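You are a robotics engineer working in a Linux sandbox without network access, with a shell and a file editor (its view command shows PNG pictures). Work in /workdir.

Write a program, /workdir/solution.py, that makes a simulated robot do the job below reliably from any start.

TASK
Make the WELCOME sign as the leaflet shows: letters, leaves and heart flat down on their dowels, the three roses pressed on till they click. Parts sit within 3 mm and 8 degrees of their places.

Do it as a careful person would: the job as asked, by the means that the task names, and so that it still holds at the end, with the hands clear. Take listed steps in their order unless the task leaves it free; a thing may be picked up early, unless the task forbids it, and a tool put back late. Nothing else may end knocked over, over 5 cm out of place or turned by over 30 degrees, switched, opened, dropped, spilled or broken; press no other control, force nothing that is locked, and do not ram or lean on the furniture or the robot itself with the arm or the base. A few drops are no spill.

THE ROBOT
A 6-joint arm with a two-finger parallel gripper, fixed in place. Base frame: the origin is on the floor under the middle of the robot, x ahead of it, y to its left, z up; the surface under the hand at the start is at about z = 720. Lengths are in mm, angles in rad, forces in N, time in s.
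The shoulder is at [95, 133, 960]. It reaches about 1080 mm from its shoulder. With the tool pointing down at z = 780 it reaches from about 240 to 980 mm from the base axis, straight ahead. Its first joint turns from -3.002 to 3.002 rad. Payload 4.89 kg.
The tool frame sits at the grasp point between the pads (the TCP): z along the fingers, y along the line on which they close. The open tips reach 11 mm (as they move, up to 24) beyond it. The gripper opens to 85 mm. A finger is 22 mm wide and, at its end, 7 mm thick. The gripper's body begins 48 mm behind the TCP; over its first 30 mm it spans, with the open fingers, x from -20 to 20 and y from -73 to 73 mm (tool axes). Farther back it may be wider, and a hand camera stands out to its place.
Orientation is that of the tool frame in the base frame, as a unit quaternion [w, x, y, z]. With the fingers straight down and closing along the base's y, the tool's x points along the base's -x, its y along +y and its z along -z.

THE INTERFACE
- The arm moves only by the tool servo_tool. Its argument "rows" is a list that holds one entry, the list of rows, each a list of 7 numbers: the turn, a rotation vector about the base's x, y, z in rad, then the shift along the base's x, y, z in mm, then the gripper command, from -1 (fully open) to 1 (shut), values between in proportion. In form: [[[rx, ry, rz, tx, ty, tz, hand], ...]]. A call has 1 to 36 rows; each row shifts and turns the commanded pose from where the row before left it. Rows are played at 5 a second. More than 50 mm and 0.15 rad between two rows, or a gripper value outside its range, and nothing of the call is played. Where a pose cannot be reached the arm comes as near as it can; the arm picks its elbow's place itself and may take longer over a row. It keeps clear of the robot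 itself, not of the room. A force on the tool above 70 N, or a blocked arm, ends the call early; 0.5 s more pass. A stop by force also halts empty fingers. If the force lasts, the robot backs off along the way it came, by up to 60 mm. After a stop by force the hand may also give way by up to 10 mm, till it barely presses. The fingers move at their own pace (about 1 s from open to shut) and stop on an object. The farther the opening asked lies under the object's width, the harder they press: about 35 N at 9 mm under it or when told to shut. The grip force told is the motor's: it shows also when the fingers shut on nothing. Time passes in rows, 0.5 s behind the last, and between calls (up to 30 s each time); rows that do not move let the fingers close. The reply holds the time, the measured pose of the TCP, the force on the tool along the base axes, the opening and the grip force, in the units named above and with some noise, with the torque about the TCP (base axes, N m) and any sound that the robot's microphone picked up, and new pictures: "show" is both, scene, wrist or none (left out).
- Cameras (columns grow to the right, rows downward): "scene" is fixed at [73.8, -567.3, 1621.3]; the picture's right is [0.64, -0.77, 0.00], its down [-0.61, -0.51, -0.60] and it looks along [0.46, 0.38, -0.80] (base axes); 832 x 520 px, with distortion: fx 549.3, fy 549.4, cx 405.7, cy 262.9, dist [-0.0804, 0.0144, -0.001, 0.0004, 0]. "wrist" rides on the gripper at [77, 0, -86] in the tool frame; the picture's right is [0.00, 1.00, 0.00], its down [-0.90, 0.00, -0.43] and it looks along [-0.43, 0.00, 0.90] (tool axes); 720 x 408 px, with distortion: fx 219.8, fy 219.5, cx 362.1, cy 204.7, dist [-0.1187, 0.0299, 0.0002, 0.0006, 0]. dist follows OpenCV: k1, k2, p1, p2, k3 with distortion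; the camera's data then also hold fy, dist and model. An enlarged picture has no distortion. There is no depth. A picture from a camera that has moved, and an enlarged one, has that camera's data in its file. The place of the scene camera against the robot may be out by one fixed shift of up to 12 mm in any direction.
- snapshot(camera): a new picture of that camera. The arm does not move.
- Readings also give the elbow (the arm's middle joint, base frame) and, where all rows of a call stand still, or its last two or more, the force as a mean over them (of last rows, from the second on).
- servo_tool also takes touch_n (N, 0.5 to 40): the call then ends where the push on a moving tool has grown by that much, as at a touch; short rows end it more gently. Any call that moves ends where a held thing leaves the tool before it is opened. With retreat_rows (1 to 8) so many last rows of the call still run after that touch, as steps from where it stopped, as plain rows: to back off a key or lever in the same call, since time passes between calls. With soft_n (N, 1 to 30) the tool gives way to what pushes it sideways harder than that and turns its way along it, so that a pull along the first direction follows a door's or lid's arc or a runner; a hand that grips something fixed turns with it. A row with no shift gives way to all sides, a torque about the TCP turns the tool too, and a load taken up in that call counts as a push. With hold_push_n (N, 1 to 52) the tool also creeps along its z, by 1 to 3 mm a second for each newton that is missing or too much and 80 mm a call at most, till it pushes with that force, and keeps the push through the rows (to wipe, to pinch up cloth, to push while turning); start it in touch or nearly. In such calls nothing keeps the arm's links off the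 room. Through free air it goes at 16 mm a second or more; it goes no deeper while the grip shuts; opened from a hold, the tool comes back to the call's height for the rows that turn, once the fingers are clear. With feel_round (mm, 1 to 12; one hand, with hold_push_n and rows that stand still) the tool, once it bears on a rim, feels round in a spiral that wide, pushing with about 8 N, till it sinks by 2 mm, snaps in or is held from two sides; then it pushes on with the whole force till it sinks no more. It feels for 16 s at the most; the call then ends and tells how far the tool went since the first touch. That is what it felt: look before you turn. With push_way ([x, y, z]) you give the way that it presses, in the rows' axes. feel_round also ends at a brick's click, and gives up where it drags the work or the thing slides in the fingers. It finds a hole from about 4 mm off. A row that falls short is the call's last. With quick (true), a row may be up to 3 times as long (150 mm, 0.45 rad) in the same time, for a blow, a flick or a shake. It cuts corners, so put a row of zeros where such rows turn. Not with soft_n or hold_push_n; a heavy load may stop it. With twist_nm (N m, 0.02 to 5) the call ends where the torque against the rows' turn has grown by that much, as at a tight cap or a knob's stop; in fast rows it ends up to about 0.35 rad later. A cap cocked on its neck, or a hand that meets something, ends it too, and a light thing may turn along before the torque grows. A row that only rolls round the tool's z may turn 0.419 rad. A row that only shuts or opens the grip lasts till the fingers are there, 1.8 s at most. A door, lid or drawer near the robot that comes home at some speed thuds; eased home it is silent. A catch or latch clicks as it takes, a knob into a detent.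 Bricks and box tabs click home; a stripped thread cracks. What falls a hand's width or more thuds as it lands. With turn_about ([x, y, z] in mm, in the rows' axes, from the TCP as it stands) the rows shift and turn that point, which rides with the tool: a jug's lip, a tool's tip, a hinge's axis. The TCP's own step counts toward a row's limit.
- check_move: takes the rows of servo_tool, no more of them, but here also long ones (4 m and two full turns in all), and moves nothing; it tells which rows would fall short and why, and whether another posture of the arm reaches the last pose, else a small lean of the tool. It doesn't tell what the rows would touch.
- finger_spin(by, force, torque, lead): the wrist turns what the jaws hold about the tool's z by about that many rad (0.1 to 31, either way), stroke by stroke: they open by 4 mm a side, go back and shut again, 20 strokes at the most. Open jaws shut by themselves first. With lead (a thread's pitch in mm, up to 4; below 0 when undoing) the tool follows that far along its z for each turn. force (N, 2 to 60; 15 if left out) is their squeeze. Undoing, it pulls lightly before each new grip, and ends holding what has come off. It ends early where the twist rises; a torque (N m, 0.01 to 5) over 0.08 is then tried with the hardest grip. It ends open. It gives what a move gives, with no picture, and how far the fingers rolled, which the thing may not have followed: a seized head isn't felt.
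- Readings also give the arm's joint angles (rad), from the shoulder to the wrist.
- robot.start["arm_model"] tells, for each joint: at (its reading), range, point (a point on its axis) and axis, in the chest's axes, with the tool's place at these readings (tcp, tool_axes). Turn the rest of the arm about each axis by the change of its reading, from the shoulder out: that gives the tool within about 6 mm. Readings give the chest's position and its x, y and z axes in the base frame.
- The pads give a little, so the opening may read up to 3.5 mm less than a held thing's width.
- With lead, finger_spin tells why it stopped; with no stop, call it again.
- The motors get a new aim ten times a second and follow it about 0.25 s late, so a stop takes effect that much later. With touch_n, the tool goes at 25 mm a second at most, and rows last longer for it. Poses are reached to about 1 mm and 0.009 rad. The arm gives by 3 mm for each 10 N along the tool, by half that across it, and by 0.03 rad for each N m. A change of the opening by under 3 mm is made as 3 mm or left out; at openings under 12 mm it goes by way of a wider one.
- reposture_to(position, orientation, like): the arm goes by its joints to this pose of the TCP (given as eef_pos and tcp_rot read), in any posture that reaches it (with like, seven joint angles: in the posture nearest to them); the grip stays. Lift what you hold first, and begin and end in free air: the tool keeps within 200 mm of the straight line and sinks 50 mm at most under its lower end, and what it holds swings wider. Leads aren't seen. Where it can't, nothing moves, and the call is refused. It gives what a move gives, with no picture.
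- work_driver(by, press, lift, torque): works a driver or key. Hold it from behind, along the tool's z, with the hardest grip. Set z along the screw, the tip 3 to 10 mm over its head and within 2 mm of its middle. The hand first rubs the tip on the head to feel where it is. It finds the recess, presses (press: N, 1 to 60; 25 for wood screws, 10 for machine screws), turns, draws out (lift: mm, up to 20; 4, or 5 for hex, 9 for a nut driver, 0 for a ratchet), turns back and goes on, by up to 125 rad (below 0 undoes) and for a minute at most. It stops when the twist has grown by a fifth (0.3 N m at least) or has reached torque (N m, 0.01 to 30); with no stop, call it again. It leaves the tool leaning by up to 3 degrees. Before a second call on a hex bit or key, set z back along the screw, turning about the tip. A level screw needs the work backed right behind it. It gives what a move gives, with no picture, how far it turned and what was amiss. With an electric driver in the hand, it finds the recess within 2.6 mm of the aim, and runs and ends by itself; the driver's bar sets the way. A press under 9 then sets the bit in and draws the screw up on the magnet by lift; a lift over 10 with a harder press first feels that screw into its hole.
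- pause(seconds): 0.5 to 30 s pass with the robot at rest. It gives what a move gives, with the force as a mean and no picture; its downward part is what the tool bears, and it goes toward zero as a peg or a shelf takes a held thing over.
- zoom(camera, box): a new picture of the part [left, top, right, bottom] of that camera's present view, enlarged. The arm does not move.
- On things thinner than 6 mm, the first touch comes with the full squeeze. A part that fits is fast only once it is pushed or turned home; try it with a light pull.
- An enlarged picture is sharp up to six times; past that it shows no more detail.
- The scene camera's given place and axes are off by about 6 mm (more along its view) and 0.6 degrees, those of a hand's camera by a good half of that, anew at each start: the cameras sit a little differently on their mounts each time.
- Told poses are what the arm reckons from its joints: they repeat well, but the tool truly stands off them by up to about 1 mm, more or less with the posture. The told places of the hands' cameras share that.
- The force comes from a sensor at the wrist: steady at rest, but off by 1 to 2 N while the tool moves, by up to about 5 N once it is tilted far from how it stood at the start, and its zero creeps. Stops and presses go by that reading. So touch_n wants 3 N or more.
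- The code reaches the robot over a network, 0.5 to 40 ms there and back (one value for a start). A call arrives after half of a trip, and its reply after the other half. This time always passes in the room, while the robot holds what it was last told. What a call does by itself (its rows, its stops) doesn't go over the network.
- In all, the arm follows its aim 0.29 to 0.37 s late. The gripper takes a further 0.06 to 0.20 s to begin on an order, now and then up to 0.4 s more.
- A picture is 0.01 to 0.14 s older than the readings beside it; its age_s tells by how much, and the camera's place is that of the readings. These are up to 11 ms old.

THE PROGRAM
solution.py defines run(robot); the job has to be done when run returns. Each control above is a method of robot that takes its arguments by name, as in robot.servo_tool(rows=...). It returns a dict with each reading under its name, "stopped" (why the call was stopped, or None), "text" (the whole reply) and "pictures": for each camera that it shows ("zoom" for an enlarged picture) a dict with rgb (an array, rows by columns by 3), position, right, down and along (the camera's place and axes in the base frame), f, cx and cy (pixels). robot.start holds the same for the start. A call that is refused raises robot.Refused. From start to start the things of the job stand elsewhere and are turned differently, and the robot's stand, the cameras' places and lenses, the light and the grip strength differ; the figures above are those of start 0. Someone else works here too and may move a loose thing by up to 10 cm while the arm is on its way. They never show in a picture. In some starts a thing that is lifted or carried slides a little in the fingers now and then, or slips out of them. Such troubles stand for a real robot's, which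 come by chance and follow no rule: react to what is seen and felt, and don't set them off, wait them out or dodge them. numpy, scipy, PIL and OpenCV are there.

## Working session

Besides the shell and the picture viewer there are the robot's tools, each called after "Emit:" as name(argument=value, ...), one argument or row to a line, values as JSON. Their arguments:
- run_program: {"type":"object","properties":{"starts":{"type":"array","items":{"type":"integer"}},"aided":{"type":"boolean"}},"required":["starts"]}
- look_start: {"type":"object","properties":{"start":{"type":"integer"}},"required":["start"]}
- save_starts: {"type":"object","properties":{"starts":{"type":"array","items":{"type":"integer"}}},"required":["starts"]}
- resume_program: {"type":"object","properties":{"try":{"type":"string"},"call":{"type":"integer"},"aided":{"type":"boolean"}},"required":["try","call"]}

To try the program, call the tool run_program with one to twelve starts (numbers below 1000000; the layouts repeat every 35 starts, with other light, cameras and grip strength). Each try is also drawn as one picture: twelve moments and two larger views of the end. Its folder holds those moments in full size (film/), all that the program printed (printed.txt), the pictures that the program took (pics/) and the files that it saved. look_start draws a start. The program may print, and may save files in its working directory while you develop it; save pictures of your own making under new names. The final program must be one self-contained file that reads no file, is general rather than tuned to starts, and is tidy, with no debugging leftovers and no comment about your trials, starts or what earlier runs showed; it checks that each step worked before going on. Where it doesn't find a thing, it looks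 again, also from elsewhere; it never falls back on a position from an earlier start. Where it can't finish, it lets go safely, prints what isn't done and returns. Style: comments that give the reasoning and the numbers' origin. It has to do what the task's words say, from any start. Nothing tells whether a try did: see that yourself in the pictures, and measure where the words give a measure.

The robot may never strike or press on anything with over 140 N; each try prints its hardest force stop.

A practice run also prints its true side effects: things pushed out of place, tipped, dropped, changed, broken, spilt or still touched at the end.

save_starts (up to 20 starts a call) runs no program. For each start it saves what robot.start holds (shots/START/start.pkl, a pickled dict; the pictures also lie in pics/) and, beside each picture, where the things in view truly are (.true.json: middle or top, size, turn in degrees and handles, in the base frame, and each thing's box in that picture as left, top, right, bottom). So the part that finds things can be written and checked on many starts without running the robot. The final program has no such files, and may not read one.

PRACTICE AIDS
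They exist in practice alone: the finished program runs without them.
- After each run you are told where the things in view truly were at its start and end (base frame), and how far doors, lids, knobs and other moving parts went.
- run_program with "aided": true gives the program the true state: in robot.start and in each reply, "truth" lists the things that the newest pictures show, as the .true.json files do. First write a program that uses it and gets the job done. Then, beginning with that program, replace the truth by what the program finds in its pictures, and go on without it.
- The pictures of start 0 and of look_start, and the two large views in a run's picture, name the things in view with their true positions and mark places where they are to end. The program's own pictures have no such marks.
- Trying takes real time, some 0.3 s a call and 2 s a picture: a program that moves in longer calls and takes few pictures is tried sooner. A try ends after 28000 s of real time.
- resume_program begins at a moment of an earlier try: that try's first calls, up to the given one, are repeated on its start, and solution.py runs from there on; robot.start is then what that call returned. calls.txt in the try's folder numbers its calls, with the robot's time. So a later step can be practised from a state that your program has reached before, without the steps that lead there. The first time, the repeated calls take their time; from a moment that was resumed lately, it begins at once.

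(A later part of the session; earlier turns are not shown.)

```bash
cd /workdir; sed -n 800,1300p solution.py
```

```text
def board_pattern(x, y):
    r = np.hypot(x, y)
    return np.where((r < BOARD_RADIUS) & (abs(y) > BAND), 1, -1) * (r < BOARD_RADIUS + 24)


def mat_pattern(x, y):
    beyond = np.maximum(abs(x) - MAT_HALF[0], abs(y) - MAT_HALF[1])
    return np.where(beyond < 0, 1, -1) * (abs(beyond) < 24)


def leaflet_pattern(x, y):
    """The white margin along the leaflet's foot, against the table before and beside it."""
    paper = (x > 0) & (abs(y) < LEAFLET[1])
    return np.where(paper, 1, -1) * ((abs(x) < 13) & (abs(y) < LEAFLET[1] + 40))


def hand_points(opening):
    """Points on the hand's underside and flanks, in the tool frame."""
    half, tip = opening / 2, tip_reach(opening)
    finger = np.vstack([grid(np.linspace(-11, 11, 7), half + np.array([0, 3.5, 7]), [tip]),
                        grid([-11, 0, 11], [half, half + 8], [tip - 8, tip - 16]),
                        grid([-14, 0, 14], [half + 12, half + 22], [tip - 27]),
                        grid([-20, 0, 20], [half + 27], [tip - 37])])
    body = grid([-20, 20], np.linspace(-73, 73, 9), [-48, -78])
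    camera_and_brackets = grid([-75, -40, 55, 85, 115], [-40, 0, 40], [-75, -135])
    return np.vstack([finger, finger * [1, -1, 1], body, camera_and_brackets, at_height(circle(50, 8), -180)])


HOUSING = np.vstack([at_height(circle(62, 8), -25), -62 * UP])     # the underside of a wrist joint


class Part:
    """A loose part, where it was last seen, and how well that fitted."""

    def __init__(self, shape, placed, merit=0.0):
        self.shape, self.pose, self.merit = shape, placed, merit

    @property
    def middle(self):
        return apply(self.pose, UP * self.shape.height / 2)

    @property
    def upset(self):
        """On its side or its face; the edge of the board, the highest step here, tips a part less than this."""
        return tilt_of(self.pose) > 0.7

    def is_near(self, other):
        """Too near to be two parts."""
        return np.linalg.norm(self.middle - other.middle) < 11


class Scene:
    """What is known of the table, and how high things stand on it."""

    def __init__(self, board):
        self.board, self.table = board, board[2, 3] - BOARD_THICKNESS
        self.chart = Chart(board[:3, 3], [560, 820], 2.0)
        self.mats, self.leaflet, self.table_colour, self.loose, self.done = [], None, np.ones(3), [], set()
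        self.strange = np.zeros(self.chart.shape, bool)
        self.rebuild()

    def place(self, step):
        return self.board @ PLACES[step][1]

    def follow(self, board):
        """Takes over a new place of the board; it slides at a few newtons."""
        self.board = flat_pose(*board[:2, 3], self.board[2, 3], yaw_of(board))
        self.loose = [part for part in self.loose if all(apart(part.pose, self.place(step)) > 10 for step in self.done)]
        self.rebuild()

    def on_board(self, part):
        return apart(part.pose, self.board) < BOARD_RADIUS

    def seats(self, step, placed):
        """Whether a part in this pose is down on that step's dowels; beside or upon them it is 9 mm out or more."""
        shape, off = PLACES[step][0], inverse(self.place(step)) @ placed
        holes = apply(off, at_height(shape.holes, 0))
        miss = min(abs(holes - at_height(shape.holes, 0) @ turn(angle * UP).T).max() for angle in shape.turns)
        return miss < 4 and tilt_of(off) < 0.1

    def height_at(self, heights, points):
        return sample(heights, self.chart.pixels(points).clip(0, np.array(self.chart.shape[::-1]) - 1),
                      cv2.INTER_NEAREST)

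    def behind_leaflet(self, view, points):
        if self.leaflet is None:
            return np.zeros(points.shape[:-1], bool)
        eye, points = (apply(inverse(self.leaflet), p) for p in (view.camera[:3, 3], points))
        depth, half, top = LEAFLET
        way = (eye @ [-top, 0, depth]) / ((eye - points) @ [-top, 0, depth])
        hit = eye + way[..., None] * (points - eye)
        return (way > 0) & (way < 1) & (abs(hit[..., 1]) < half + 8) & (hit[..., 2] < top + 8)

    def read_table(self, views):
        """Finds the mats, the leaflet and whatever else stands about, in wide pictures."""
        chart = Chart(self.board[:3, 3], [560, 820], 4.0)
        offset = chart.xy - self.board[:2, 3]
        beyond = np.linalg.norm(offset, axis=-1) - BOARD_RADIUS
        known, plain = beyond < 8, abs(beyond - 35) < 25
        # The least wooden half of a ring round the board is bare table, and sets the colours.
        warmest = np.fmax.reduce([chart.photo(view, self.table, warmth, plain) for view in views])
        plain &= warmest < np.nanmedian(warmest[plain])
        signs = chart.signs(views, self.table, lambda rgb: np.log(rgb[..., 2] + 8), 0.25, plain)
        signs[known | (offset[..., 0] < 0)] = -1                # the leaflet faces the robot across the board
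        score, x, y, yaw = chart.match(signs, leaflet_pattern, 260, np.radians(np.arange(-40, 41, 2)))
        self.leaflet = flat_pose(x, y, self.table, yaw) if score > 0.3 else None
        level, self.mats = self.table + MAT_THICKNESS, []
        ring = views[0].project(at_height(chart.xy[plain], self.table))
        self.table_colour = np.median(views[0].colours(ring[views[0].shows(ring)]), 0)
        signs = chart.signs(views, level, warmth, 0.2, plain)
        for _ in range(2):
            score, x, y, yaw = chart.match(np.where(known, -1, signs), mat_pattern, 215, np.radians(np.arange(0, 180, 4)))
            if score > 0.4:
                self.mats.append(fit_face(views, mat_edges, flat_pose(x, y, level, yaw), ON_A_LEVEL, (10, 5, 3))[0])
                known |= chart.inside(apply(self.mats[-1], at_height(MAT * 1.1, 0)))
        # A tall thing hides its own footprint from everywhere.  So what is strongly coloured in all
        # pictures, larger than a part, and neither board nor mat, is kept clear of.
        coloured = np.zeros(chart.shape, bool)
        for view in views:
            tint = abs(chart.photo(view, self.table, warmth, plain) + 0.12)     # floors and shadows are bluish
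            tint[self.behind_leaflet(view, at_height(chart.xy, self.table))] = np.nan
            known |= tint < 0.28
            coloured |= tint > 0.28
        coloured &= ~known
        strange = ndimage.binary_propagation(ndimage.binary_opening(coloured, np.ones((15, 15))), mask=coloured)
        self.strange = cv2.resize(np.uint8(strange), self.chart.shape[::-1], interpolation=cv2.INTER_NEAREST) > 0
        self.rebuild()

    def rebuild(self):
        """The ground that parts can lie on, and the tall things with a tight and a roomy margin."""
        chart = self.chart
        self.ground = np.full(chart.shape, self.table, np.float32)
        for mat in self.mats:
            self.ground[chart.inside(apply(mat, at_height(MAT, 0)))] = mat[2, 3]
        self.ground[chart.inside(apply(self.board, at_height(circle(BOARD_RADIUS, 60), 0)))] = self.board[2, 3]
        tall = np.float32(self.table + 600 * self.strange)
        if self.leaflet is not None:
            x, y, _ = np.moveaxis(apply(inverse(self.leaflet), at_height(chart.xy, 0)), -1, 0)
            depth, half, top = LEAFLET
            under = (x > 0) & (x < depth + 40) & (abs(y) < half)
            tall = np.maximum(tall, np.float32(self.table + under * np.minimum(x * top / depth + 5, top)))
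        self.tall = [widened(tall, margin / chart.cell) for margin in (12, 36)]

    def stamp(self, heights, shape, placed):
        rows, columns = np.nonzero(draw(shape, placed, self.chart.pixels, self.chart.shape[::-1]))
        top = apply(placed, shape.corners)[:, 2].max()
        if tilt_of(placed) < 0.8 and isinstance(shape, Flat):
            face = apply(placed, UP * shape.height)
            top = np.minimum(top, face[2] - (self.chart.xy[rows, columns] - face[:2]) @ placed[:2, 2] / placed[2, 2])
        heights[rows, columns] = np.maximum(heights[rows, columns], top)

    def support(self, filling=None):
        """The ground with the finished parts on it, and the dowels but for those of the step at hand."""
        heights = self.ground.copy()
        for step, (shape, _) in enumerate(PLACES):
            if step in self.done:
                self.stamp(heights, shape, self.place(step))
            for hole in shape.holes if step != filling else ():
                dowel = self.chart.inside(apply(self.place(step), at_height(hole + circle(DOWEL_RADIUS, 8), 0)))
                heights[dowel] = np.maximum(heights[dowel], self.board[2, 3] + DOWEL_HEIGHT)
        return heights

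    def relief(self, without=None, filling=None):
        """The same with all loose parts but one."""
        heights = self.support(filling)
        for part in self.loose:
            if part is not without:
                self.stamp(heights, part.shape, part.pose)
        return heights

    def obstacles(self, without=None, filling=None, margins=(2, 6)):
        """Height maps with a tight and with a roomy margin."""
        heights = self.relief(without, filling)
        return [np.maximum(widened(heights, margin / self.chart.cell), tall) for margin, tall in zip(margins, self.tall)]

    def resting_poses(self, view, heights, shape, guess, any_way):
        """The ways that a part seen there can lie: on what is known to be under it, or else tipped any way."""
        rim = apply(guess, at_height(np.vstack([along(outline, 3)[0] for outline in shape.outlines]), 0))
        rim[:, 2] = self.height_at(heights, rim)
        middle = apply(guess, UP * shape.height / 2)
        if any_way:
            normals = unit(at_height(circle(0.33, 7), 1))
            planes = [np.r_[normal, -(at_height(rim[:, :2], rim[:, 2].min()) @ normal).max()] for normal in normals]
        else:
            hull = ConvexHull(np.vstack([rim, rim - 5 * UP])).equations
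            hull = hull[hull[:, 2] > 0.7]
            # The part rests on the facet under its middle; 7 mm allow for the error in where that is.
            spots = middle[:2] + np.vstack([[0, 0], circle(7, 6)])
            planes = [np.r_[UP, -np.median(rim[:, 2])]]
            planes += [hull[(-(hull[:, :2] @ spot + hull[:, 3]) / hull[:, 2]).argmin()] for spot in spots if len(hull)]
        poses = []
        for plane in planes:
            normal, ray = plane[:3], middle - view.camera[:3, 3]
            centre = middle + ray * (shape.height / 2 - plane[3] - normal @ middle) / (normal @ ray)
            axis = np.cross(guess[:3, 2], normal)
            placed = pose(centre - normal * shape.height / 2,
                          turn(unit(axis) * np.arcsin(np.linalg.norm(axis))) @ guess[:3, :3])
            if all(normal @ other[:3, 2] < 0.99 or abs(placed[2, 3] - other[2, 3]) > 3 for other in poses):
                poses.append(placed)
        return poses

    def identify(self, view, present, point, shapes):
        """The part that best explains a patch of colour, or None."""
        guesses = sorted((guess for shape in shapes for guess in outline_matches(view, present, point, shape)),
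                         key=lambda guess: -guess[0])
        guesses = [guess for guess in guesses if guess[0] > max(0.2, 0.7 * guesses[0][0])]
        heights, best, part = self.relief(), LIKELY, None
        for any_way, enough, count in ((False, SURE, 14), (True, SURE - 0.1, 3)):
            for _, shape, guess in guesses[:count]:
                if best > enough:
                    break
                for start in self.resting_poses(view, heights, shape, guess, any_way):
                    placed, merit = judge(view, present, shape, start)
                    merit -= 0.02 * tipped(start) + 0.05 * any_way
                    if merit > best:
                        best, part = merit, Part(shape, placed, merit)
        return part if part and in_full_view(view, part.shape, part.pose) else None

    def patches(self, view, present):
        """Points at half a part's height under the part-sized patches of a colour, the strongest first."""
        level = self.table + 15
        middle = view.on_level(view.size / 2, level)
        chart = Chart(middle, [1.1 * np.linalg.norm(middle - view.camera[:3, 3])] * 2, 3.0)
        points = at_height(chart.xy, level)
        pixels = view.project(points)
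        free = view.shows(pixels) & (self.height_at(self.tall[0], points) < level + 20)
        above = sample(present, pixels) * (free & ~self.behind_leaflet(view, points))   # it pictures the same parts
        blobs = ndimage.gaussian_filter(above, 3) - ndimage.gaussian_filter(above, 8)
        peaks = np.argwhere((blobs == ndimage.maximum_filter(blobs, 7)) & (blobs > 0.1))
        return [view.on_level(pixels[peak], self.height_at(self.ground, points[peak][None])[0] + 8)
                for peak in sorted(map(tuple, peaks), key=lambda peak: -blobs[peak])]

    def of_shape(self, shape):
        return [part for part in self.loose if part.shape is shape]

    def nearest(self, shape, point):
        """The part of this shape within 30 mm of a point, or None."""
        distances = {part: np.linalg.norm(part.middle - point) for part in self.of_shape(shape)}
        return min((part for part in distances if distances[part] < 30), key=distances.get, default=None)

    def known(self, family):
        finished = [Part(PLACES[step][0], self.place(step), SURE) for step in self.done]
        return [part for part in finished + self.loose if part.shape in family]

    def explains(self, view, point, family, merit=0.0):
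        """Whether a known part of this family, rated as high as that, accounts for a patch."""
        return any(covers(view, part, point) for part in self.known(family) if part.merit >= merit)

    def enter(self, part):
        """Adds a part to the list; of two readings of one thing, the better one stays."""
        rivals = [other for other in self.known(family_of(part.shape)) if other.is_near(part)]
        if all(other in self.loose for other in rivals):
            best = max([part] + rivals, key=lambda other: other.merit)
            self.loose = [other for other in self.loose if other not in rivals] + [best]

    def notice(self, view, afresh=None):
        """Brings the list of loose parts up to date with this picture; one of them may be identified afresh."""
        for family in FAMILIES:
            present, doubtful = presence(family, view, self.table_colour), []
            for part in list(self.loose):
                if part.shape in family and in_full_view(view, part.shape, part.pose):
                    placed, part.merit = judge(view, present, part.shape, part.pose)
                    if part.merit < SURE or part is afresh or apart(placed, part.pose) > 4:
                        self.loose.remove(part)
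                        doubtful += [part] if part.merit > LIKELY else []
                    part.pose = placed
            for point in self.patches(view, present):
                part = None if self.explains(view, point, family) else self.identify(view, present, point - 8 * UP, family)
                if part:
                    self.enter(part)
            for part in doubtful:
                self.enter(part)

    def unexplained(self, view, shape, spot, reach):
        """The patches of this shape's colour about a spot that no part accounts for beyond doubt, the nearest first."""
        family = family_of(shape)
        points = self.patches(view, presence(family, view, self.table_colour))
        found = sorted((np.linalg.norm(point[:2] - spot[:2]), *point) for point in points
                       if not self.explains(view, point, family, SURE))
        return [np.array(point) for distance, *point in found if distance < reach]

    def unravel(self, views, point, shape):
        """Finds out what lies at a point, any way up, from pictures taken from several sides; `shape` is tried first."""
        family = family_of(shape)
        there = [part for part in self.loose if part.shape in family and np.linalg.norm(part.middle - point) < 20]
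        for view, part in itertools.product(views, self.known(family)):
            if part.merit >= SURE and part not in there:
                view.hide(part.shape, part.pose)
        presents = [np.where(view.hidden, 0.5, presence(family, view, self.table_colour)) for view in views]
        for part in there:
            part.pose, part.merit = judge_all_round(views, presents, part.shape, part.pose)
        best = max(there + [Part(shape, None)], key=lambda part: part.merit)
        for shape in sorted(family, key=lambda other: other is not shape):
            for guess in tumbled_matches(views, presents, point, shape, self.table) if best.merit < SURE else ():
                placed, merit = judge_all_round(views, presents, shape, guess)
                if merit > best.merit and lowest(shape, placed) > self.table - 4:
                    best = Part(shape, placed, merit)
        if best.merit > LIKELY:
            self.enter(best)
        self.loose = [part for part in self.loose if part not in there or part.merit > LIKELY]


def family_of(shape):
    return next(family for family in FAMILIES if shape in family)


def tipped(placed):
    return tilt_of(placed) > 0.05


def lowest(shape, placed):
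    return apply(placed, shape.corners)[:, 2].min()


def refit(view, shape, placed):
    """One picture hardly tells a part's height, so that is left nearly as it is."""
    return fit_part([view], shape, placed, TIPPED if tipped(placed) else LYING, FROM_AFAR)


def judge(view, present, shape, start):
    """Refines a pose, and rates it by its edges and by its patch of colour."""
    placed, share = refit(view, shape, start)
    return placed, (share > 0.55) * (share + 0.5 * outline_score(view, present, shape, placed))


def judge_all_round(views, presents, shape, start):
    """The same from several sides.  The arm's own error differs between them, so each may shift the pose a little."""
    placed, merits = fit_part(views, shape, start, TUMBLED, FROM_AFAR)[0], []
    for view, present in zip(views, presents):
        shifted, share = fit_part([view], shape, placed, SHIFTED, FROM_AFAR[2:])
        merits.append(share + 0.5 * outline_score(view, present, shape, shifted))
    return placed, np.mean(merits)


def presence(family, view, table_colour):
    """Per pixel, from 0 on table, wood and floor to about 1 on a part of this family's colour."""
    colour, rgb = family[0].colour, view.rgb * np.float32(table_colour.mean() / table_colour)
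    if colour == 'black':       # a long ramp, so that a letter still stands out of the arm's shadow
        light = np.log(rgb.max(-1) + 8)
        present = (np.median(light[view.hidden == 0]) - light - 0.2).clip(0, 1) * (2 - abs(blush(rgb)) / 0.15).clip(0, 1)
    elif colour == 'green':
        present = (np.log((rgb[..., 1] + 8) / (rgb[..., 0] + 8)) - 0.05) / 0.1
    else:
        present = (blush(rgb) - 0.17) / 0.15
    return np.float32(present.clip(0, 1) * (view.hidden == 0))


def in_full_view(view, shape, placed):
    return view.shows(view.project(apply(placed, shape.points))).mean() > 0.97


def covers(view, part, point):
    """Whether the part hides this point in the picture, or all but does."""
    hull = cv2.convexHull(np.float32(view.project(apply(part.pose, part.shape.corners))))
    return cv2.pointPolygonTest(hull, tuple(map(float, view.project(point))), True) > -3 * view.pixels_per_mm(point)


def outline_window(view, present, point):
    """A square of 140 mm about a point at one pixel a millimetre, and the projection into it."""
    centre, scale = view.project(point), view.pixels_per_mm(point)
    window = sample(present, centre + scale * (np.stack(np.indices((141, 141))[::-1], -1) - 70))
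    return window, lambda points: (view.project(points) - centre) / scale + 70


def fringe(mask):
    return cv2.dilate(mask, np.ones((9, 9), np.uint8)) - mask


def outline_score(view, present, shape, placed):
    """The correlation of the part's silhouette with the patch of its colour."""
    window, project = outline_window(view, present, placed[:3, 3])
    mask = draw(shape, placed, project, (141, 141))
    inside, outside = window[mask > 0], window[fringe(mask) > 0]
    contrast = inside.mean() - outside.mean()
    return contrast / np.sqrt(contrast ** 2 + 2 * inside.var() + 2 * outside.var() + 0.01)


def match_outline(view, window, project, point, shape, placed):
    """How well a silhouette suits the window about a point, within 22 mm; and the pixel that the point then goes to."""
    mask = draw(shape, placed, project, (141, 141))
    kernel = np.float32(mask / mask.sum() - fringe(mask) / fringe(mask).sum())
    _, score, _, where = cv2.minMaxLoc(cv2.matchTemplate(window, kernel[22:-22, 22:-22], cv2.TM_CCORR))
    return score, view.project(point) + (np.array(where) - 22) * view.pixels_per_mm(point)


def outline_matches(view, present, point, shape):
    """The four best places and turns for a shape that lies face up near a point, with their scores."""
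    window, found = outline_window(view, present, point), []
    for yaw in np.arange(0, 2 * np.pi / len(shape.turns) - 0.01, np.pi / 12):
        score, pixel = match_outline(view, *window, point, shape, flat_pose(*point, yaw))
        found.append((score, shape, flat_pose(*view.on_level(pixel, point[2]), yaw)))
    peaks = [guess for k, guess in enumerate(found) if guess[0] >= max(found[k - 1][0], found[(k + 1) % len(found)][0])]
    return sorted(peaks, key=lambda guess: -guess[0])[:4]


def tumbled_matches(views, presents, point, shape, table):
    """The best poses for a shape that lies any way up near a point, clear of the table.

    A first, coarse round settles whether anything lies there and how high, and so how large it looks.
    The turns of the second are about 8 degrees apart.
    """
    def misses(shift):
        return np.concatenate([view.project(point + shift) for view in views]) - np.ravel(pixels), 1

    for count in (300, 5000 // len(shape.turns)):
        windows, found, poses = [outline_window(view, present, point) for view, present in zip(views, presents)], [], []
        for rotation in Rotation.random(count, random_state=0).as_matrix():
            if shape in ONE_SIDED or rotation[2, 2] > 0:
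                placed = pose(point, rotation) @ pose(-UP * shape.height / 2)
                scores, pixels = zip(*(match_outline(view, *window, point, shape, placed) for view, window in zip(views, windows)))
                found.append((np.mean(scores), pixels, placed))
        for score, pixels, placed in sorted(found, key=lambda guess: -guess[0])[:120]:
            placed = moved(placed, solve(np.zeros(3), misses, [20, 20, 20], 2))
            distinct = all(np.trace(other[:3, :3].T @ placed[:3, :3]) < 2.93 for other in poses)    # 15 degrees
            if score > 0.3 and distinct and lowest(shape, placed) > table - 6:      # a shadow scores about 0.2
                poses.append(placed)
        if not poses:
            break
        point = apply(poses[0], UP * shape.height / 2)
    return poses[:10]


def widened(heights, cells):
    return cv2.dilate(heights, cv2.getStructuringElement(cv2.MORPH_ELLIPSE, (2 * int(cells) + 1,) * 2))


# -------------------------------------------------------------------- grips

# The hand can lean this far before it meets the table: with its camera down, and with its camera up.
LEAN_LIMITS = (-0.62, 0.9)


def hand_turn(direction, pitch, roll=0.0):
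    """The tool's turn in a part's frame, for fingers that close in this direction."""
    return turn((direction - np.pi / 2) * UP) @ DOWN @ turn([0, pitch, 0]) @ turn([roll, 0, 0])


def footing(shape, held, opening):
    """The level that a held part is laid on, in the tool frame: as near its underside as the hand can lean."""
    pitch = np.arctan2(held[0, 2], -held[2, 2])
    rotation = turn([0, pitch - np.clip(pitch, *LEAN_LIMITS), 0]) @ held[:3, :3]
    points, middle = apply(held, shape.points), apply(held, UP * shape.height / 2)
    tips = grid([-11, 11], [-opening / 2, opening / 2], [tip_reach(opening)])
    return pose(middle + rotation[:, 2] * ((np.vstack([points, tips]) - middle) @ rotation[:, 2]).min(), rotation)


class Hold:
    """A way to take a part: where the tool stands in the part's frame, and what it costs in safety.

    `taking` is the tool's pose as the fingers close, `held` once the part has settled between them.
    The pads cover `depth` of the part, counted against the direction `outward`.
    """

    def __init__(self, shape, grip, slack, pitch):
        direction, self.width = grip[2:]
        self.opening = self.width + slack
        self.cost = 3 * abs(pitch) + 0.3 * (9 - slack) + 12 * abs(pitch - np.clip(pitch, *LEAN_LIMITS))
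        if isinstance(shape, Flat):
            self.cost += 0.3 * shape.grips.index(grip) + 3 * (direction not in (ACROSS, UPRIGHT))


class FromAbove(Hold):
    """For a part that lies face up.  The fingers' lowest corner comes `clear` above its underside."""

    def __init__(self, shape, grip, side, pitch, roll, clear, slack):
        super().__init__(shape, grip, slack, pitch)
        x, y, direction, width = grip
        self.depth, self.outward = shape.height - clear - width * abs(roll), UP
        self.cost += 14 * abs(roll) + 0.6 * abs(clear - 2.5)
        inset = 11 * min(0.8, abs(pitch) / 0.8)         # a pitched pad is used near that corner
        poses = []
        for angle in (roll, 0):
            rotation = hand_turn(direction + side, pitch, angle)
            anchor = [-inset * np.sign(pitch), 0, tip_reach(width)]
            rise = (11 - inset) * abs(np.sin(pitch)) + width / 2 * abs(np.sin(angle))
            poses.append(pose([x, y, clear + rise] - rotation @ anchor, rotation))
        self.taking, self.held = poses


class Righting(Hold):
    """For a part that has fallen on its side or its face.  Laid down with the hand leaning the other way, it turns over."""

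    def __init__(self, shape, grip, side, pitch, inset, depth):
        super().__init__(shape, grip, 9, pitch)
        x, y, direction, width = grip
        rotation = hand_turn(direction + side, pitch)
        self.depth, self.outward = depth, -rotation[:, 2]
        self.taking = self.held = pose([x, y, shape.waist] - rotation @ [inset, 0, tip_reach(width) - depth], rotation)
        # The lower its weight is when it is let go, the surer it stays as it was laid.
        weight = apply(inverse(self.held @ footing(shape, inverse(self.held), width)), shape.points.mean(0))
        self.cost += 3 + 0.2 * weight[2] + 0.15 * abs(inset) + 10 / depth


@functools.cache
def holds_for(shape, upset):
    """All ways to take this shape, the cheapest first.  From above, both pads reach 4.5 mm down its walls or more."""
    rolls, sides = (0, 0.09, -0.09, 0.19, -0.19, 0.29, -0.29), (0, np.pi)
    pitches = 0.16 * (np.arange(-4, 5) if upset else np.arange(-7, 8))
    holds = [FromAbove(shape, grip, side, pitch, roll, clear, slack)
```

```bash
cd /workdir; sed -n 1300,1854p solution.py
```

```text
    holds = [FromAbove(shape, grip, side, pitch, roll, clear, slack)
             for grip, roll, clear in itertools.product(shape.grips, rolls, (0, 2.5, 4.5, 6.5))
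             if clear + grip[3] * abs(roll) < shape.height - 4.5
             for side, pitch, slack in itertools.product(sides, pitches, (9, 5))]
    if upset:
        pitches = 0.16 * np.arange(-19, 20)
        holds += [Righting(shape, *choice) for choice in itertools.product(shape.grips, sides, pitches, (-7, 0, 7), (3, 6, 10))]
    return sorted(holds, key=lambda hold: hold.cost)


# ------------------------------------------------------------------ the job

LINE_OF_SIGHT = unit(np.array([-0.14, 0, 1]))       # in the tool frame: passes the open fingers
HOVER = 45.0        # above a part or a place: clears a rose's 27 mm, and shows the spot between the fingers
REGRASP = 7.0       # the price of laying a part down and taking it again, on the scale of Hold.cost


class Job:
    def __init__(self, robot):
        self.arm, self.scene, self.wide = Arm(robot), None, []
        self.held, self.gripped = None, 0.0     # the part in the fingers (its pose in the tool frame), and their opening
        self.tried = []                         # the holds used in the present step, each with where the part lay

    # ---- getting about

    def crowding(self, tool, maps, points, gap):
        """How deep the hand would be in the tight and in the roomy map, were it `gap` lower."""
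        housings = self.arm.posture(tool)[2]
        points = np.vstack([apply(tool, points), (housings[:, None] + HOUSING).reshape(-1, 3)])
        return [max(0.0, (self.scene.height_at(heights, points) - points[:, 2]).max() + gap) for heights in maps]

    def travel(self, goal, load=np.zeros((0, 3))):
        """Goes up, across and down by the lowest way that is free, wherever the parts may have been moved."""
        arm, start = self.arm, self.arm.tool
        maps = np.maximum(self.scene.obstacles(), self.scene.board[2, 3] + LARGE_ROSE.height)
        points = np.vstack([hand_points(arm.opening), load])
        hub = self.scene.board[:3, 3] - [90, 0, 0]
        lowest = min(start[2, 3], goal[2, 3])
        best = (np.inf, None)
        for detour, rise in itertools.product(range(3), (0, 12, 25, 45, 70, 110, 170, 250)):
            stops = [start, *([], [pose(hub, start[:3, :3])], [pose(hub, goal[:3, :3])])[detour], goal]
            stops = [moved(stop, UP * max(0, lowest + rise - stop[2, 3])) for stop in stops]
            cost = rise + 120 * (detour > 0)
            if cost >= best[0]:
                continue
            way = [tool for a, b in zip(stops, stops[1:]) for tool in arm.between(a, b, 15)][:-1]
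            tight, roomy = np.max([self.crowding(tool, maps, points, 10) for tool in way] + [(0, 0)], 0)
            cost += 40 * tight + 8 * min(roomy, 20) + 3000 * (not all(map(arm.reaches, way + stops[:1] + stops[-1:])))
            if cost < best[0]:
                best = cost, stops
        stops = [start] + best[1] + [goal]
        arm.move(*[b for a, b in zip(stops, stops[1:]) if not np.allclose(a, b)] or [goal])

    def sighting(self, point, distance, yaw, lean=(0, 0)):
        """The tool pose that has this point in clear view at this distance."""
        rotation = hand_pose(point, yaw, lean)[:3, :3]
        return pose(point - rotation @ (self.arm.mount[:3, 3] + distance * LINE_OF_SIGHT), rotation)

    def vantage(self, point, distance, yaw=None, slant=(0, 0)):
        """A free pose within reach to look at a point from, as near to this yaw and this lean as can be."""
        yaw = lean_and_yaw(self.arm.tool)[1] if yaw is None else yaw
        maps, points = self.scene.obstacles(), hand_points(FULL_OPENING)
        leans = np.vstack([[0, 0], circle(0.17, 8), circle(0.34, 8), circle(0.5, 8), circle(0.65, 8)])
        options = sorted((np.linalg.norm(lean - slant) + 0.12 * abs(swing), swing, *lean)
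                         for lean in leans for swing in np.radians(np.arange(-180, 180, 30)))
        for _, swing, *lean in options:
            tool = self.sighting(point, distance, yaw + swing, lean)
            if self.arm.reaches(tool, 12) and not any(self.crowding(tool, maps, points, 20)):
                return tool
        raise Unreachable('there is no free place to look from')

    # ---- getting to know the table

    def match_board(self, centre, level, yaws):
        """Looks for the round board with its stripe in a wide picture; None if it is not there."""
        view, chart = self.arm.look(), Chart(centre, [400, 500], 5.0)
        score, x, y, yaw = chart.match(chart.signs([view], level, warmth, 0.35), board_pattern, 215, yaws)
        if score < 0.5:
            return None
        return fit_face([view], board_edges, flat_pose(x, y, level, yaw), [15, 15, 8, 0.01, 0.01, 0.1], (15, 8, 4))[0]

    def spot_board(self):
        """Looks from high above the near half of the table, then from either side."""
        arm, level = self.arm, 720 + BOARD_THICKNESS        # the task tells the table's height roughly
        arm.set_opening(FULL_OPENING)
        arm.move(moved(arm.tool, UP * max(0, 1040 - arm.tool[2, 3])))
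        for x, y in ((560, -80), (480, -330), (480, 170)):
            arm.move(hand_pose((x, y, 1040), 0, (0, -0.15)))
            board = self.match_board((x + 100, y), level, np.radians(np.arange(0, 180, 5)))
            if board is not None:
                return board
        raise Trouble('the board is nowhere to be seen')

    def calibrate(self):
        """Turned, leaning and shifted views of the board tell the camera's error apart from the board's place."""
        arm, rough, close, wide = self.arm, self.spot_board(), [], []
        for side, yaw, lean in ((0, 0, (0, -0.35)), (0, 1.4, (0, -0.1)), (0, 0, (0.35, -0.1)), (-130, 0, (0, -0.1)),
                                (130, 0, (0, -0.1)), (0, 0, (-0.35, -0.1)), (0, -1.6, (0, -0.1))):
            arm.move(self.sighting(rough[:3, 3] + [-30, side, 0], 290, yaw, lean))
            close.append(arm.look(rough[:3, 3] + [-30, 0, 0], 2))
            wide.append(arm.look())
        # The stripe leaves open which side is up; only the right choice meets the etched outlines.
        fits = []
        for half_turn in (0, np.pi):
            for view in close:
                view.camera = view.tool @ arm.told_mount
            fits.append(fit_mount(close, rough @ flat_pose(0, 0, 0, half_turn), arm.told_mount))
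        (_, _, other), (board, mount, share) = sorted(fits, key=lambda fit: fit[2])
        if share < max(0.25, 1.3 * other):      # rim and stripe alone make up a fifth of the edges
            raise Trouble('the outlines on the board cannot be made out')
        for view in wide:
            view.camera = view.tool @ mount
        arm.mount, self.wide, self.scene = mount, wide, Scene(flat_pose(*board[:3, 3], yaw_of(board)))
        self.scene.read_table(wide)
        return True

    def look(self, point, zoom):
        """A picture to find loose parts in."""
        view = self.arm.look(point, zoom)
        view.board = self.scene.board
        return view

    def look_round(self, point, yaw=None, wide=False):
        """Notes the parts about a point, and gives the picture."""
        point = at_height(point[:2], self.scene.table)
        self.travel(self.vantage(point, 330, yaw))
        if wide:
            self.wide.append(self.arm.look())
            self.scene.read_table(self.wide)
        view = self.look(point, 1.9)
        self.scene.notice(view)
        return view

    def examine(self, point, shape):
        """Looks from three sides at a thing that one picture leaves in doubt."""
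        views = []
        for slant in circle(0.34, 3):
            self.travel(self.vantage(point, 190, slant=slant))
            views.append(self.look(point, 3))
        self.scene.unravel(views, point, shape)

    def survey(self):
        """One picture covers 300 x 550 mm; three on each side of the board take in the loose parts."""
        for offset in ((170, -370), (10, -370), (-150, -370), (-150, 350), (10, 350), (170, 350)):
            with contextlib.suppress(Unreachable):
                self.look_round(self.scene.board[:2, 3] + offset, 0, wide=offset[0] < 100)
        return True

    def search(self, shape, near):
        """Goes over the whole table, from a point outwards, until a part of this shape turns up."""
        scene, examined = self.scene, []
        spots = scene.board[:2, 3] + grid([-150, 10, 170, 290], [-560, -300, 0, 300])
        spots = [near, near] + sorted(spots, key=lambda spot: np.linalg.norm(spot - near[:2]))
        for first, (k, spot) in itertools.product((0, 1), enumerate(spots)):
            if scene.of_shape(shape):
                return
            with contextlib.suppress(Unreachable):
                view = self.look_round(spot, (-0.8, 1.6)[(first + k) % 2])
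                for point in scene.unexplained(view, shape, spot, 200):
                    if not scene.of_shape(shape) and sum(np.linalg.norm(point - old) < 20 for old in examined) <= first:
                        examined.append(point)
                        self.examine(point, shape)
        raise Missing(f'no {shape.name} is to be seen')

    def sight_board(self, point):
        """The board as seen from here, so with the same error of the arm as the part in the fingers."""
        arm, scene = self.arm, self.scene
        view = arm.look(point, 1.3)
        if self.held:
            view.hide(self.held.shape, view.tool @ self.held.pose)
        for step in scene.done:
            view.hide(PLACES[step][0], scene.place(step))
        edges = functools.partial(board_edges, covered=list(scene.done))
        board, shares = fit_face([view], edges, scene.board, [3, 3, 0.3, 0.002, 0.002, 0.02], (8, 4, 2.4, 1.2, 0.8))
        if min(shares[:2]) < 0.4:       # of the rim and of the stripe
            return None
        scene.follow(board)
        return board

    def refind_board(self):
        """Someone may have moved it."""
        scene = self.scene
        self.carry(self.vantage(scene.board[:3, 3], 380))
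        board = self.match_board(scene.board[:2, 3], scene.board[2, 3], yaw_of(scene.board) + np.arange(-0.8, 0.8, 0.08))
        if board is not None:
            scene.follow(board)
        if self.sight_board(scene.board[:3, 3]) is None:
            raise Trouble('the board cannot be made out')

    # ---- taking a part

    def risk(self, tool, out, maps, openings):
        """What speaks against working here, after coming in against the direction `out`."""
        lean = np.arccos(np.clip(-tool[2, 2], -1, 1))
        if lean > 1.2 or not (self.arm.reaches(tool) and self.arm.reaches(moved(tool, HOVER * out))):
            return np.inf
        points = np.vstack([hand_points(opening) for opening in openings])
        tight, roomy = np.max([self.crowding(moved(tool, back * out), maps, points, 0.8) for back in (0, 8, 20, HOVER)], 0)
        return 8 * (tight > 0) + 2 * tight + min(1.5, 0.3 * roomy) + lean + 20 * max(0, lean - 0.65)

    def best_fit(self, step, held, width, maps):
        """Of the turns that suit the place, the one with the least risk: that risk, and the turn."""
        place = self.scene.place(step)
        return min((self.risk(place @ flat_pose(0, 0, 0, angle) @ held, UP, maps, (width, width + 7)), angle)
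                   for angle in PLACES[step][0].turns)

    def plan(self, part, step):
        """The safest hold and its cost; one that does not also suit the board costs a second grasp."""
        maps, placing_maps, best = self.scene.obstacles(part), self.scene.obstacles(part, step), (np.inf, None)
        for hold in holds_for(part.shape, part.upset):
            if hold.cost >= best[0]:
                break
            tool = part.pose @ hold.taking
            cost = hold.cost + self.risk(tool, -tool[:3, 2], maps, (hold.width, hold.opening))
            cost += 3 * sum(np.allclose(hold.taking, other.taking, atol=0.3) for other, _ in self.tried)
            if cost < best[0]:
                cost += min(REGRASP, self.best_fit(step, hold.held, hold.width, placing_maps)[0])
                if cost < best[0]:
                    best = cost, hold
        return best

    def hold_for(self, part, step):
        cost, hold = self.plan(part, step)
        if hold is None:
            raise Unreachable(f'the {part.shape.name} lies out of reach')
        return hold

    def reluctance(self, part, step):
        """Among like parts, one that has fallen on the board goes first, and one that has made trouble last."""
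        failures = sum(np.linalg.norm(part.middle - middle) < 20 for _, middle in self.tried)
        return not self.scene.on_board(part), self.plan(part, step)[0] + failures

    def find(self, step):
        """The part that is best taken for this step, seen afresh from close by: it may have been moved."""
        scene, shape = self.scene, PLACES[step][0]
        near = self.arm.tool[:3, 3]
        for _ in range(4):
            self.search(shape, near)
            part = min(scene.of_shape(shape), key=lambda part: self.reluctance(part, step))
            near, hold = part.middle, self.plan(part, step)[1]
            self.travel(self.vantage(near, 210, hold and lean_and_yaw(part.pose @ hold.taking)[1]))
            view = self.look(near, 2.2)
            scene.notice(view, part)
            part = scene.nearest(shape, near)
            if scene.unexplained(view, shape, near, 25) or part and (part.upset or self.tried):
                self.examine(part.middle if part else near, shape)
                part = scene.nearest(shape, near)
            if part:
                return part
        raise Trouble(f'the {shape.name} keeps out of sight')

    def take(self, part, step):
        """Grips the part and lifts it."""
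        arm, hold = self.arm, self.hold_for(part, step)
        self.tried.append((hold, part.middle))
        tool = part.pose @ hold.taking
        out = -tool[:3, 2]
        self.travel(moved(tool, HOVER * out))
        arm.set_opening(hold.opening)
        # Seen with the hand turned as for the grasp, the arm's own error drops out.
        view = self.look(part.middle, 3.5)
        placed, share = refit(view, part.shape, part.pose)
        if share < 0.55 or apart(placed, part.pose) > 5:
            raise Trouble(f'the {part.shape.name} is no longer where it was')
        part.pose, tool = placed, placed @ hold.taking
        held, unloaded = hold.held, arm.force[2]
        if arm.feel(tool, 6, 5, via=moved(tool, 22 * out)):
            # The rim of a mat may stop a finger and still leave wall enough.  The tips reach farther as they shut.
            arm.move(moved(arm.tool, out * (0.3 + tip_reach(hold.width) - tip_reach(hold.opening))))
            short = (arm.tool - tool)[:3, 3] @ placed[:3, :3]
            if hold.depth - short @ hold.outward < 2.2:
                arm.move(moved(arm.tool, HOVER * out))
                raise Trouble('the fingers met something')
            held = moved(held, short)
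        arm.set_opening(hold.width - 10)        # 9 mm under the width gives the full squeeze
        if abs(arm.opening - hold.width) > 5:
            arm.set_opening(max(hold.opening, arm.opening + 5))
            arm.move(moved(arm.tool, HOVER * out))
            raise Trouble('the fingers closed on something else')
        self.scene.loose.remove(part)
        self.held, self.gripped = Part(part.shape, inverse(held)), arm.opening
        start, free = arm.tool, moved(arm.tool, 10 * UP)
        if arm.feel(free, 3.5, 5) and arm.force[2] < unloaded - 3:
            # Fallen askew onto a dowel, a part can jam there and lift the board, which weighs 8 N.
            arm.move(start)
            self.scene.loose.append(part)
            self.let_go()
            raise Trouble(f'the {part.shape.name} is caught on something')
        arm.move(free, moved(free, 30 * unit(out + UP)), step=15)

    def carry(self, goal):
        self.travel(goal, *([apply(self.held.pose, self.held.shape.points[::4])] if self.held else []))

    def measure_held(self):
        """Finds how the part sits in the fingers; it may have slid or turned there."""
        arm, part = self.arm, self.held
        view = arm.look(apply(arm.tool, part.middle), 3.2)
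        middle, best = pose(part.middle), (0.0, None)
        slides = grid([0, -6, 6], [0], [0, -5, 5], [0, -0.2, 0.2], [0, -0.3, 0.3, -0.6, 0.6], [0])
        for slide in sorted(slides, key=lambda slide: abs(slide) @ [1, 1, 1, 45, 20, 1]):
            guess = middle @ nudge(slide) @ inverse(middle) @ part.pose
            placed, share = fit_part([view], part.shape, view.tool @ guess, IN_HAND)
            if share > best[0]:
                best = share, inverse(view.tool) @ placed
            if best[0] > 0.78:
                break
        if best[0] < 0.5:
            raise Trouble(f'the {part.shape.name} cannot be made out in the fingers')
        before, part.pose = part.middle, best[1]
        # One picture tells the distance to 1.5 mm only.  Short of a clear slide, the grasp knows it better.
        sunk = (before - part.middle) @ part.pose[:3, 2]
        if abs(sunk) < 2.3:
            self.correct_depth(0.7 * sunk)

    def correct_depth(self, rise):
        """Shifts the held part's pose along the line of sight, which leaves its picture the same."""
        part = self.held
        ray = part.middle - self.arm.mount[:3, 3]
        part.pose = moved(part.pose, ray * rise / (ray @ part.pose[:3, 2]))

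    def let_go(self):
        """Takes the push off first, or the arm would spring down as the fingers open."""
        arm = self.arm
        if arm.force[2] > 5:
            arm.move(moved(arm.tool, UP * arm.force[2] * GIVE))
        self.held = None
        arm.set_opening(arm.opening + 9)
        arm.move(moved(arm.tool, HOVER * UP), step=15)
        arm.set_opening(FULL_OPENING)

    def set_aside(self):
        """Lays the held part on a free spot, as nearly face up as the hold allows."""
        arm, scene, part = self.arm, self.scene, self.held
        spots = [spot for mat in scene.mats
                 for spot in apply(mat, at_height(grid(np.arange(-100, 101, 20), np.arange(-70, 71, 20)), 0))]
        if not spots:       # then on the table, round the board
            spots = apply(scene.board, at_height(circle(BOARD_RADIUS + 70, 36), -BOARD_THICKNESS))
        maps, options = scene.obstacles(), []
        for spot in spots:
            room = min([np.linalg.norm(other.middle[:2] - spot[:2]) for other in scene.loose] + [90])
            options.append((np.linalg.norm(spot[:2] - arm.tool[:2, 3]) / 40 + (90 - room) / 2.5, *spot))
        best, foot = (np.inf, None), footing(part.shape, part.pose, arm.opening)
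        for cost, *spot in sorted(options):
            for yaw in yaw_of(scene.board) + np.arange(8) * np.pi / 4 if cost < best[0] else ():
                tool = flat_pose(*spot, yaw) @ inverse(foot)
                risk = cost + self.risk(tool, UP, maps, (arm.opening + 9,))
                if risk < best[0]:
                    best = risk, tool
        tool = best[1]
        if tool is None:
            raise Unreachable(f'there is no spot to lay the {part.shape.name} down')
        self.carry(moved(tool, HOVER * UP))
        arm.feel(moved(tool, -12 * UP), 4, 3)
        scene.loose.append(Part(part.shape, tool @ part.pose))
        self.let_go()

    # ---- putting it on the board

    def stage(self, place):
        """The tool pose, near a place, that shows the held part against the bare strip beside the letters."""
        tool = self.scene.board @ moved(place, HOVER * UP) @ inverse(self.held.pose)
        eye, middle = (tool @ self.arm.mount)[:3, 3], apply(tool, self.held.middle)
        behind = eye + (middle - eye) * (self.scene.board[2, 3] - eye[2]) / (middle - eye)[2]
        goal = moved(tool, apply(self.scene.board, [0.9 * place[0, 3], 66 if place[1, 3] > 10 else -66, 0]) - behind)
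        return goal if self.arm.reaches(goal) else tool

    def lower(self, seat):
        """Lowers the held part until it touches; gives its height above the seat."""
        arm, tool = self.arm, seat @ inverse(self.held.pose)
        start = max(DOWEL_HEIGHT + 4, arm.tool[2, 3] - tool[2, 3] + 3)
        arm.move(moved(arm.tool, 3 * UP), moved(tool, start * UP), step=30)
        if not arm.feel(moved(tool, (DOWEL_HEIGHT + 4) * UP), 5, 5):
            arm.feel(moved(tool, -3.5 * UP), 5, 1.5)
            if arm.tool[2, 3] - tool[2, 3] > DOWEL_HEIGHT / 2:      # it may only be sticking on a tip's slope
                arm.feel(moved(tool, -2 * UP), 12, 1.5)
        return arm.tool[2, 3] - tool[2, 3]

    def insert(self, seat):
        """Gets the held part down over its dowels.  Their tips guide it from 1.3 mm off."""
        arm, down = self.arm, DOWEL_HEIGHT / 2
        height = self.lower(seat)
        if abs(height - DOWEL_HEIGHT) < 4:
            # It stands on the tips, which tells how low it truly hangs, and so where it is.
            self.correct_depth(DOWEL_HEIGHT - height)
            height = self.lower(seat)
        if abs(height - DOWEL_HEIGHT) < 4:
            top = arm.tool[2, 3]
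            arm.play([np.zeros(6)] * 10, hold_push_n=10, feel_round=3, push_way=[0, 0, -1])
            height += arm.tool[2, 3] - top
        return height < down

    def put_on(self, step):
        """Puts the held part on its dowels and lets go; tells whether the hold allowed that."""
        arm, scene, part = self.arm, self.scene, self.held
        for _ in range(4):
            risk, angle = self.best_fit(step, inverse(part.pose), arm.opening, scene.obstacles(None, step, (0, 4)))
            if risk > REGRASP:
                return False
            place = PLACES[step][1] @ flat_pose(0, 0, 0, angle)
            self.carry(self.stage(place))
            self.measure_held()
            if self.sight_board(scene.place(step)[:3, 3]) is None:
                self.refind_board()
                continue
            tool = scene.board @ place @ inverse(part.pose)
            if self.risk(tool, UP, scene.obstacles(None, step, (0, 4)), (arm.opening, arm.opening + 7)) > REGRASP:
                continue
            # A last look from just above the dowels leaves hardly any way to go blind.
            arm.move(moved(tool, HOVER * UP), step=30)
            arm.feel(moved(tool, 20 * UP), 5, 5)
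            board = self.sight_board(scene.place(step)[:3, 3])
            if self.insert((scene.board if board is None else board) @ place):
                self.let_go()
                return True
            arm.move(moved(arm.tool, HOVER * UP), step=15)
        return False

    def sits(self, step, view):
        """Whether this picture shows the part at its place, flat on the board."""
        scene, shape, view = self.scene, PLACES[step][0], copy.copy(view)
        for other in scene.done - {step}:
            view.hide(PLACES[other][0], scene.place(other))
        turns = (0,) if isinstance(shape, Flat) else (0, 0.3, -0.3)      # a rose is free to turn on its dowel
        placed, share = max((fit_part([view], shape, scene.place(step) @ flat_pose(0, 0, 0, angle), SEATED) for angle in turns),
                            key=lambda fit: fit[1])
        return share > 0.5 and scene.seats(step, placed)

    def press(self, step):
        """Presses on a rose's middle with the shut fingers, 4 N harder each time, until it clicks."""
        arm, scene = self.arm, self.scene
        top = apply(scene.place(step), UP * (PLACES[step][0].height + tip_reach(0)))
        maps, yaw = scene.obstacles(), lean_and_yaw(arm.tool)[1]
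        tools = [hand_pose(top, yaw + swing) for swing in sorted(np.arange(-6, 6) * np.pi / 6, key=abs)]
        tool = min(tools, key=lambda tool: self.risk(moved(tool, 10 * UP), UP, maps, (0,)))
        self.travel(moved(tool, 35 * UP))
        arm.set_opening(0)
        clicks = arm.clicks
        arm.feel(moved(tool, -5 * UP), 4, 2.5)
        while arm.clicks <= clicks and arm.force[2] < 46 and arm.tool[2, 3] > tool[2, 3] - 5:
            arm.move(moved(arm.tool, -4 * GIVE * UP))
        arm.move(moved(arm.tool, UP * (HOVER + arm.force[2] * GIVE)), step=15)
        arm.set_opening(FULL_OPENING)

    def roses(self):
        return [step for step in sorted(self.scene.done, reverse=True) if isinstance(PLACES[step][0], Rose)]

    def fasten_roses(self):
        """Presses the roses on the board, the newest first, until each has given its click."""
        for step in self.roses():
            if self.arm.clicks < len(self.roses()):
                self.press(step)
        return self.arm.clicks >= len(self.roses())

    # ---- the whole job

    def recover(self):
        """After trouble: empty fingers, clear of everything, and a look for what may have fallen."""
        arm = self.arm
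        for tries_left in (2, 1, 0):
                arm.play([np.zeros(6)] * 5)
                spot, fallen = arm.tool[:3, 3], self.held and arm.opening < self.gripped - 4
                arm.move(moved(arm.tool, 30 * UP), step=15)
                if self.held and not fallen:
                    return self.set_aside() if tries_left else self.put_down()
                self.held = None
                arm.set_opening(FULL_OPENING)
                return self.look_round(spot) if fallen else None

    def put_down(self):
        """The last resort with a part in the fingers: straight down until it touches."""
        self.arm.feel(moved(self.arm.tool, UP * (self.scene.table - self.arm.tool[2, 3])), 4, 5)
        self.let_go()

    def persist(self, tries, action, *arguments):
        """Repeats an action until it tells of success, with a recovery after each trouble."""
        for _ in range(tries):
            try:
                if action(*arguments):
                    return True
            except Missing as trouble:
                print(f'Leaving this step for later: {trouble}.')
                break
            except Exception as trouble:        # a fit that breaks down on one picture is trouble like any other
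                print(f'Trying again: {trouble}')
                self.recover()
        return False

    def attempt(self, step):
        """One go at a step; tells whether the part is then seen at its place."""
        arm, scene = self.arm, self.scene
        part = self.find(step)
        if scene.seats(step, part.pose):
            scene.loose.remove(part)
            return True
        self.take(part, step)
        if not self.put_on(step):
            self.set_aside()
            return False
        if self.sits(step, arm.look(apply(scene.place(step), UP * part.shape.height / 2), 3.2)):
            return True
        self.refind_board()
        self.look_round(scene.place(step)[:3, 3])
        return False

    def inspect(self):
        """Looks the sign over from above, and takes back the steps that do not hold."""
        scene, unseen = self.scene, set(self.scene.done)
        self.refind_board()
        while unseen:
            step = min(unseen)
            point = scene.place(step)[:3, 3]
            self.travel(self.vantage(point, 240))
            self.sight_board(point)
            view = self.arm.look(point, 2)
            good = {k for k in unseen if in_full_view(view, PLACES[k][0], scene.place(k)) and self.sits(k, view)}
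            if step not in good:
                scene.done.remove(step)
                scene.notice(view)
            unseen -= good | {step}
        return True

    def work(self):
        """Goes through the leaflet's steps, and again for whatever the inspection finds wanting."""
        if not (self.persist(3, self.calibrate) and self.persist(2, self.survey)):
            return
        for _ in range(3):
            for step in range(len(PLACES)):
                self.tried = []
                if step not in self.scene.done and self.persist(10, self.attempt, step):
                    self.scene.done.add(step)
                    self.persist(2, self.fasten_roses)
            self.persist(2, self.inspect)
            self.persist(1, self.fasten_roses)
            if not self.left_to_do():
                return

    def left_to_do(self):
        done = self.scene.done if self.scene else set()
        left = [f'the {shape.name} of step {step + 1} is not on its dowels'
                for step, (shape, _) in enumerate(PLACES) if step not in done]
        if done and self.arm.clicks < len(self.roses()):
            left.append('a rose has not clicked')
        return left


def run(robot):
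    job = Job(robot)
    try:
        job.work()
    except Exception as error:      # whatever it was, the hand must end empty and clear
        print(f'Giving up: {error!r}')
        job.recover()
    left = job.left_to_do()
    print(f'Not done: {"; ".join(left)}.' if left else 'The sign is made.')
```

```bash
cd /workdir; awk 'length>120 {print FILENAME": "FNR": "length": "$0}' dev/p*.py; cat dev/build.sh; cat dev/sub.py; cp solution.py dev/bak/final_a.py
```

```text
dev/p1_model.py: 241: 121:     [(x, 0, UPRIGHT, 51.8) for x in (16, -16)] + [(0, y, ACROSS, 50.2) for y in (0, -12, 12)] + slanting(0, 0, 46, 72.1))
dev/p3_board.py: 103: 121: OPPONENT = {'black': (-0.4, -0.35, -0.25), 'green': (-2.4, 2.8, -0.6), 'red': (0.8, -1.8, 0.7), 'pink': (1.3, -2.8, 1.3)}
dev/p3_board.py: 210: 123:     """Answers to a step from this colour to any other.  The broad slope is taken off, and with it a shadow's soft edge."""
dev/p3_board.py: 231: 128:         found.append(Edges(view, rims[seen], at[seen], out[seen], *scan(view, at[seen], out[seen], reach, any_step, 0.09), 0.7))
dev/p5_scene.py: 169: 122:             score, x, y, yaw = chart.match(np.where(known, -1, signs), mat_pattern, 215, np.radians(np.arange(0, 180, 4)))
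dev/p5_scene.py: 231: 121:         return [np.maximum(widened(heights, margin / self.chart.cell), tall) for margin, tall in zip(margins, self.tall)]
dev/p5_scene.py: 325: 123:                 part = None if self.explains(view, point, family) else self.identify(view, present, point - 8 * UP, family)
dev/p5_scene.py: 340: 121:         """Finds out what lies at a point, any way up, from pictures taken from several sides; `shape` is tried first."""
dev/p5_scene.py: 355: 247:         print('   unravel n%d' % views[-1].n, point.round(), [(p.shape.name, round(float(p.merit), 2)) for p in there], '->', best.shape.name, round(best.merit, 2), best.merit and (best.middle.round(1), round(np.degrees(tilt_of(best.pose))))) #DEV
dev/p5_scene.py: 399: 121:         present = (np.median(light[view.hidden == 0]) - light - 0.2).clip(0, 1) * (2 - abs(blush(rgb)) / 0.15).clip(0, 1)
dev/p5_scene.py: 469: 131:                 scores, pixels = zip(*(match_outline(view, *window, point, shape, placed) for view, window in zip(views, windows)))
dev/p6_grip.py: 57: 124:     """For a part that has fallen on its side or its face.  Laid down with the hand leaning the other way, it turns over."""
dev/p6_grip.py: 81: 128:         holds += [Righting(shape, *choice) for choice in itertools.product(shape.grips, sides, pitches, (-7, 0, 7), (3, 6, 10))]
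dev/p7_job.py: 13: 121:         self.held, self.gripped = None, 0.0     # the part in the fingers (its pose in the tool frame), and their opening
dev/p7_job.py: 101: 194:         print('calibration', np.array([f[2] for f in fits]), board[:3, 3].round(2), np.degrees(yaw_of(board)), np.degrees(tilt_of(board)), (inverse(arm.told_mount) @ mount)[:3, 3].round(2)) #DEV
dev/p8_work.py: 32: 210:         print('survey', len(self.scene.loose), [(p.shape.name[-4:], round(p.merit, 2)) for p in self.scene.loose if p.merit < 1.25], 'mats', len(self.scene.mats), 'leaflet', self.scene.leaflet is not None) #DEV
dev/p8_work.py: 62: 127:         print('| board n%d' % view.n, np.round(shares, 2), d[:3, 3].round(1), np.degrees(turn_vector(d[:3, :3])).round(1)) #DEV
dev/p8_work.py: 73: 121:         board = self.match_board(scene.board[:2, 3], scene.board[2, 3], yaw_of(scene.board) + np.arange(-0.8, 0.8, 0.08))
dev/p8_work.py: 87: 123:         tight, roomy = np.max([self.crowding(moved(tool, back * out), maps, points, 0.8) for back in (0, 8, 20, HOVER)], 0)
dev/p8_work.py: 154: 335:         print('%-10s n%d at' % (part.shape.name, view.n), placed[:3, 3].round(), 'tilt %.0f plan %.1f hold %.1f lean %.0f w %.0f share %.2f/%.2f shift %.1f' % (np.degrees(tilt_of(placed)), DEV['plan'], hold.cost, np.degrees(np.linalg.norm(lean_and_yaw(tool)[0])), hold.width, part.merit, share, apart(placed, part.pose)), end=' ') #DEV
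dev/p8_work.py: 204: 141:         print('     held n%d share %.2f d' % (view.n, best[0]), d[:3, 3].round(1), np.degrees(turn_vector(d[:3, :3])).round(1), end=' ') #DEV
dev/p8_work.py: 251: 177:         print('     set aside', tool[:3, 3].round(), round(best[0], 1), 'left %.0f lean %.0f' % (np.degrees(tilt_of(tool @ part.pose)), np.degrees(np.arccos(-tool[2, 2])))) #DEV
dev/p8_work.py: 277: 164:         print('     lower n%d h %.1f' % (DEV['n'], arm.tool[2, 3] - tool[2, 3]), (arm.tool - tool)[:2, 3].round(2), arm.force, arm.reply['moment'], arm.clicks) #DEV
dev/p8_work.py: 329: 128:         placed, share = max((fit_part([view], shape, scene.place(step) @ flat_pose(0, 0, 0, angle), SEATED) for angle in turns),
dev/p8_work.py: 332: 141:         print('     sits %d n%d share %.2f' % (step, view.n, share), off[:3, 3].round(1), np.degrees(turn_vector(off[:3, :3])).round(1)) #DEV
#!/bin/bash
# build.sh [extra file with run()]   -> dev build;   build.sh final -> clean build
cd /workdir/dev
P="p1_model.py p2_rose.py p3_board.py p4_arm.py p5_scene.py $(ls p6_*.py 2>/dev/null) p7_job.py $(ls p8_*.py 2>/dev/null)"
if [ "$1" = final ]; then cat $P | grep -v '#DEV' > ../solution.py; else cat $P $1 devwrap.py > ../solution.py; fi
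python3 -m py_compile ../solution.py && rm -rf ../__pycache__
def sub(f,a,b):
    s=open('/workdir/dev/'+f).read(); assert s.count(a)>=1,(f,a); open('/workdir/dev/'+f,'w').write(s.replace(a,b))
def between(f,a,b,new):
    s=open('/workdir/dev/'+f).read(); i=s.index(a); j=s.index(b,i) if b else len(s); open('/workdir/dev/'+f,'w').write(s[:i]+new+s[j:])
```

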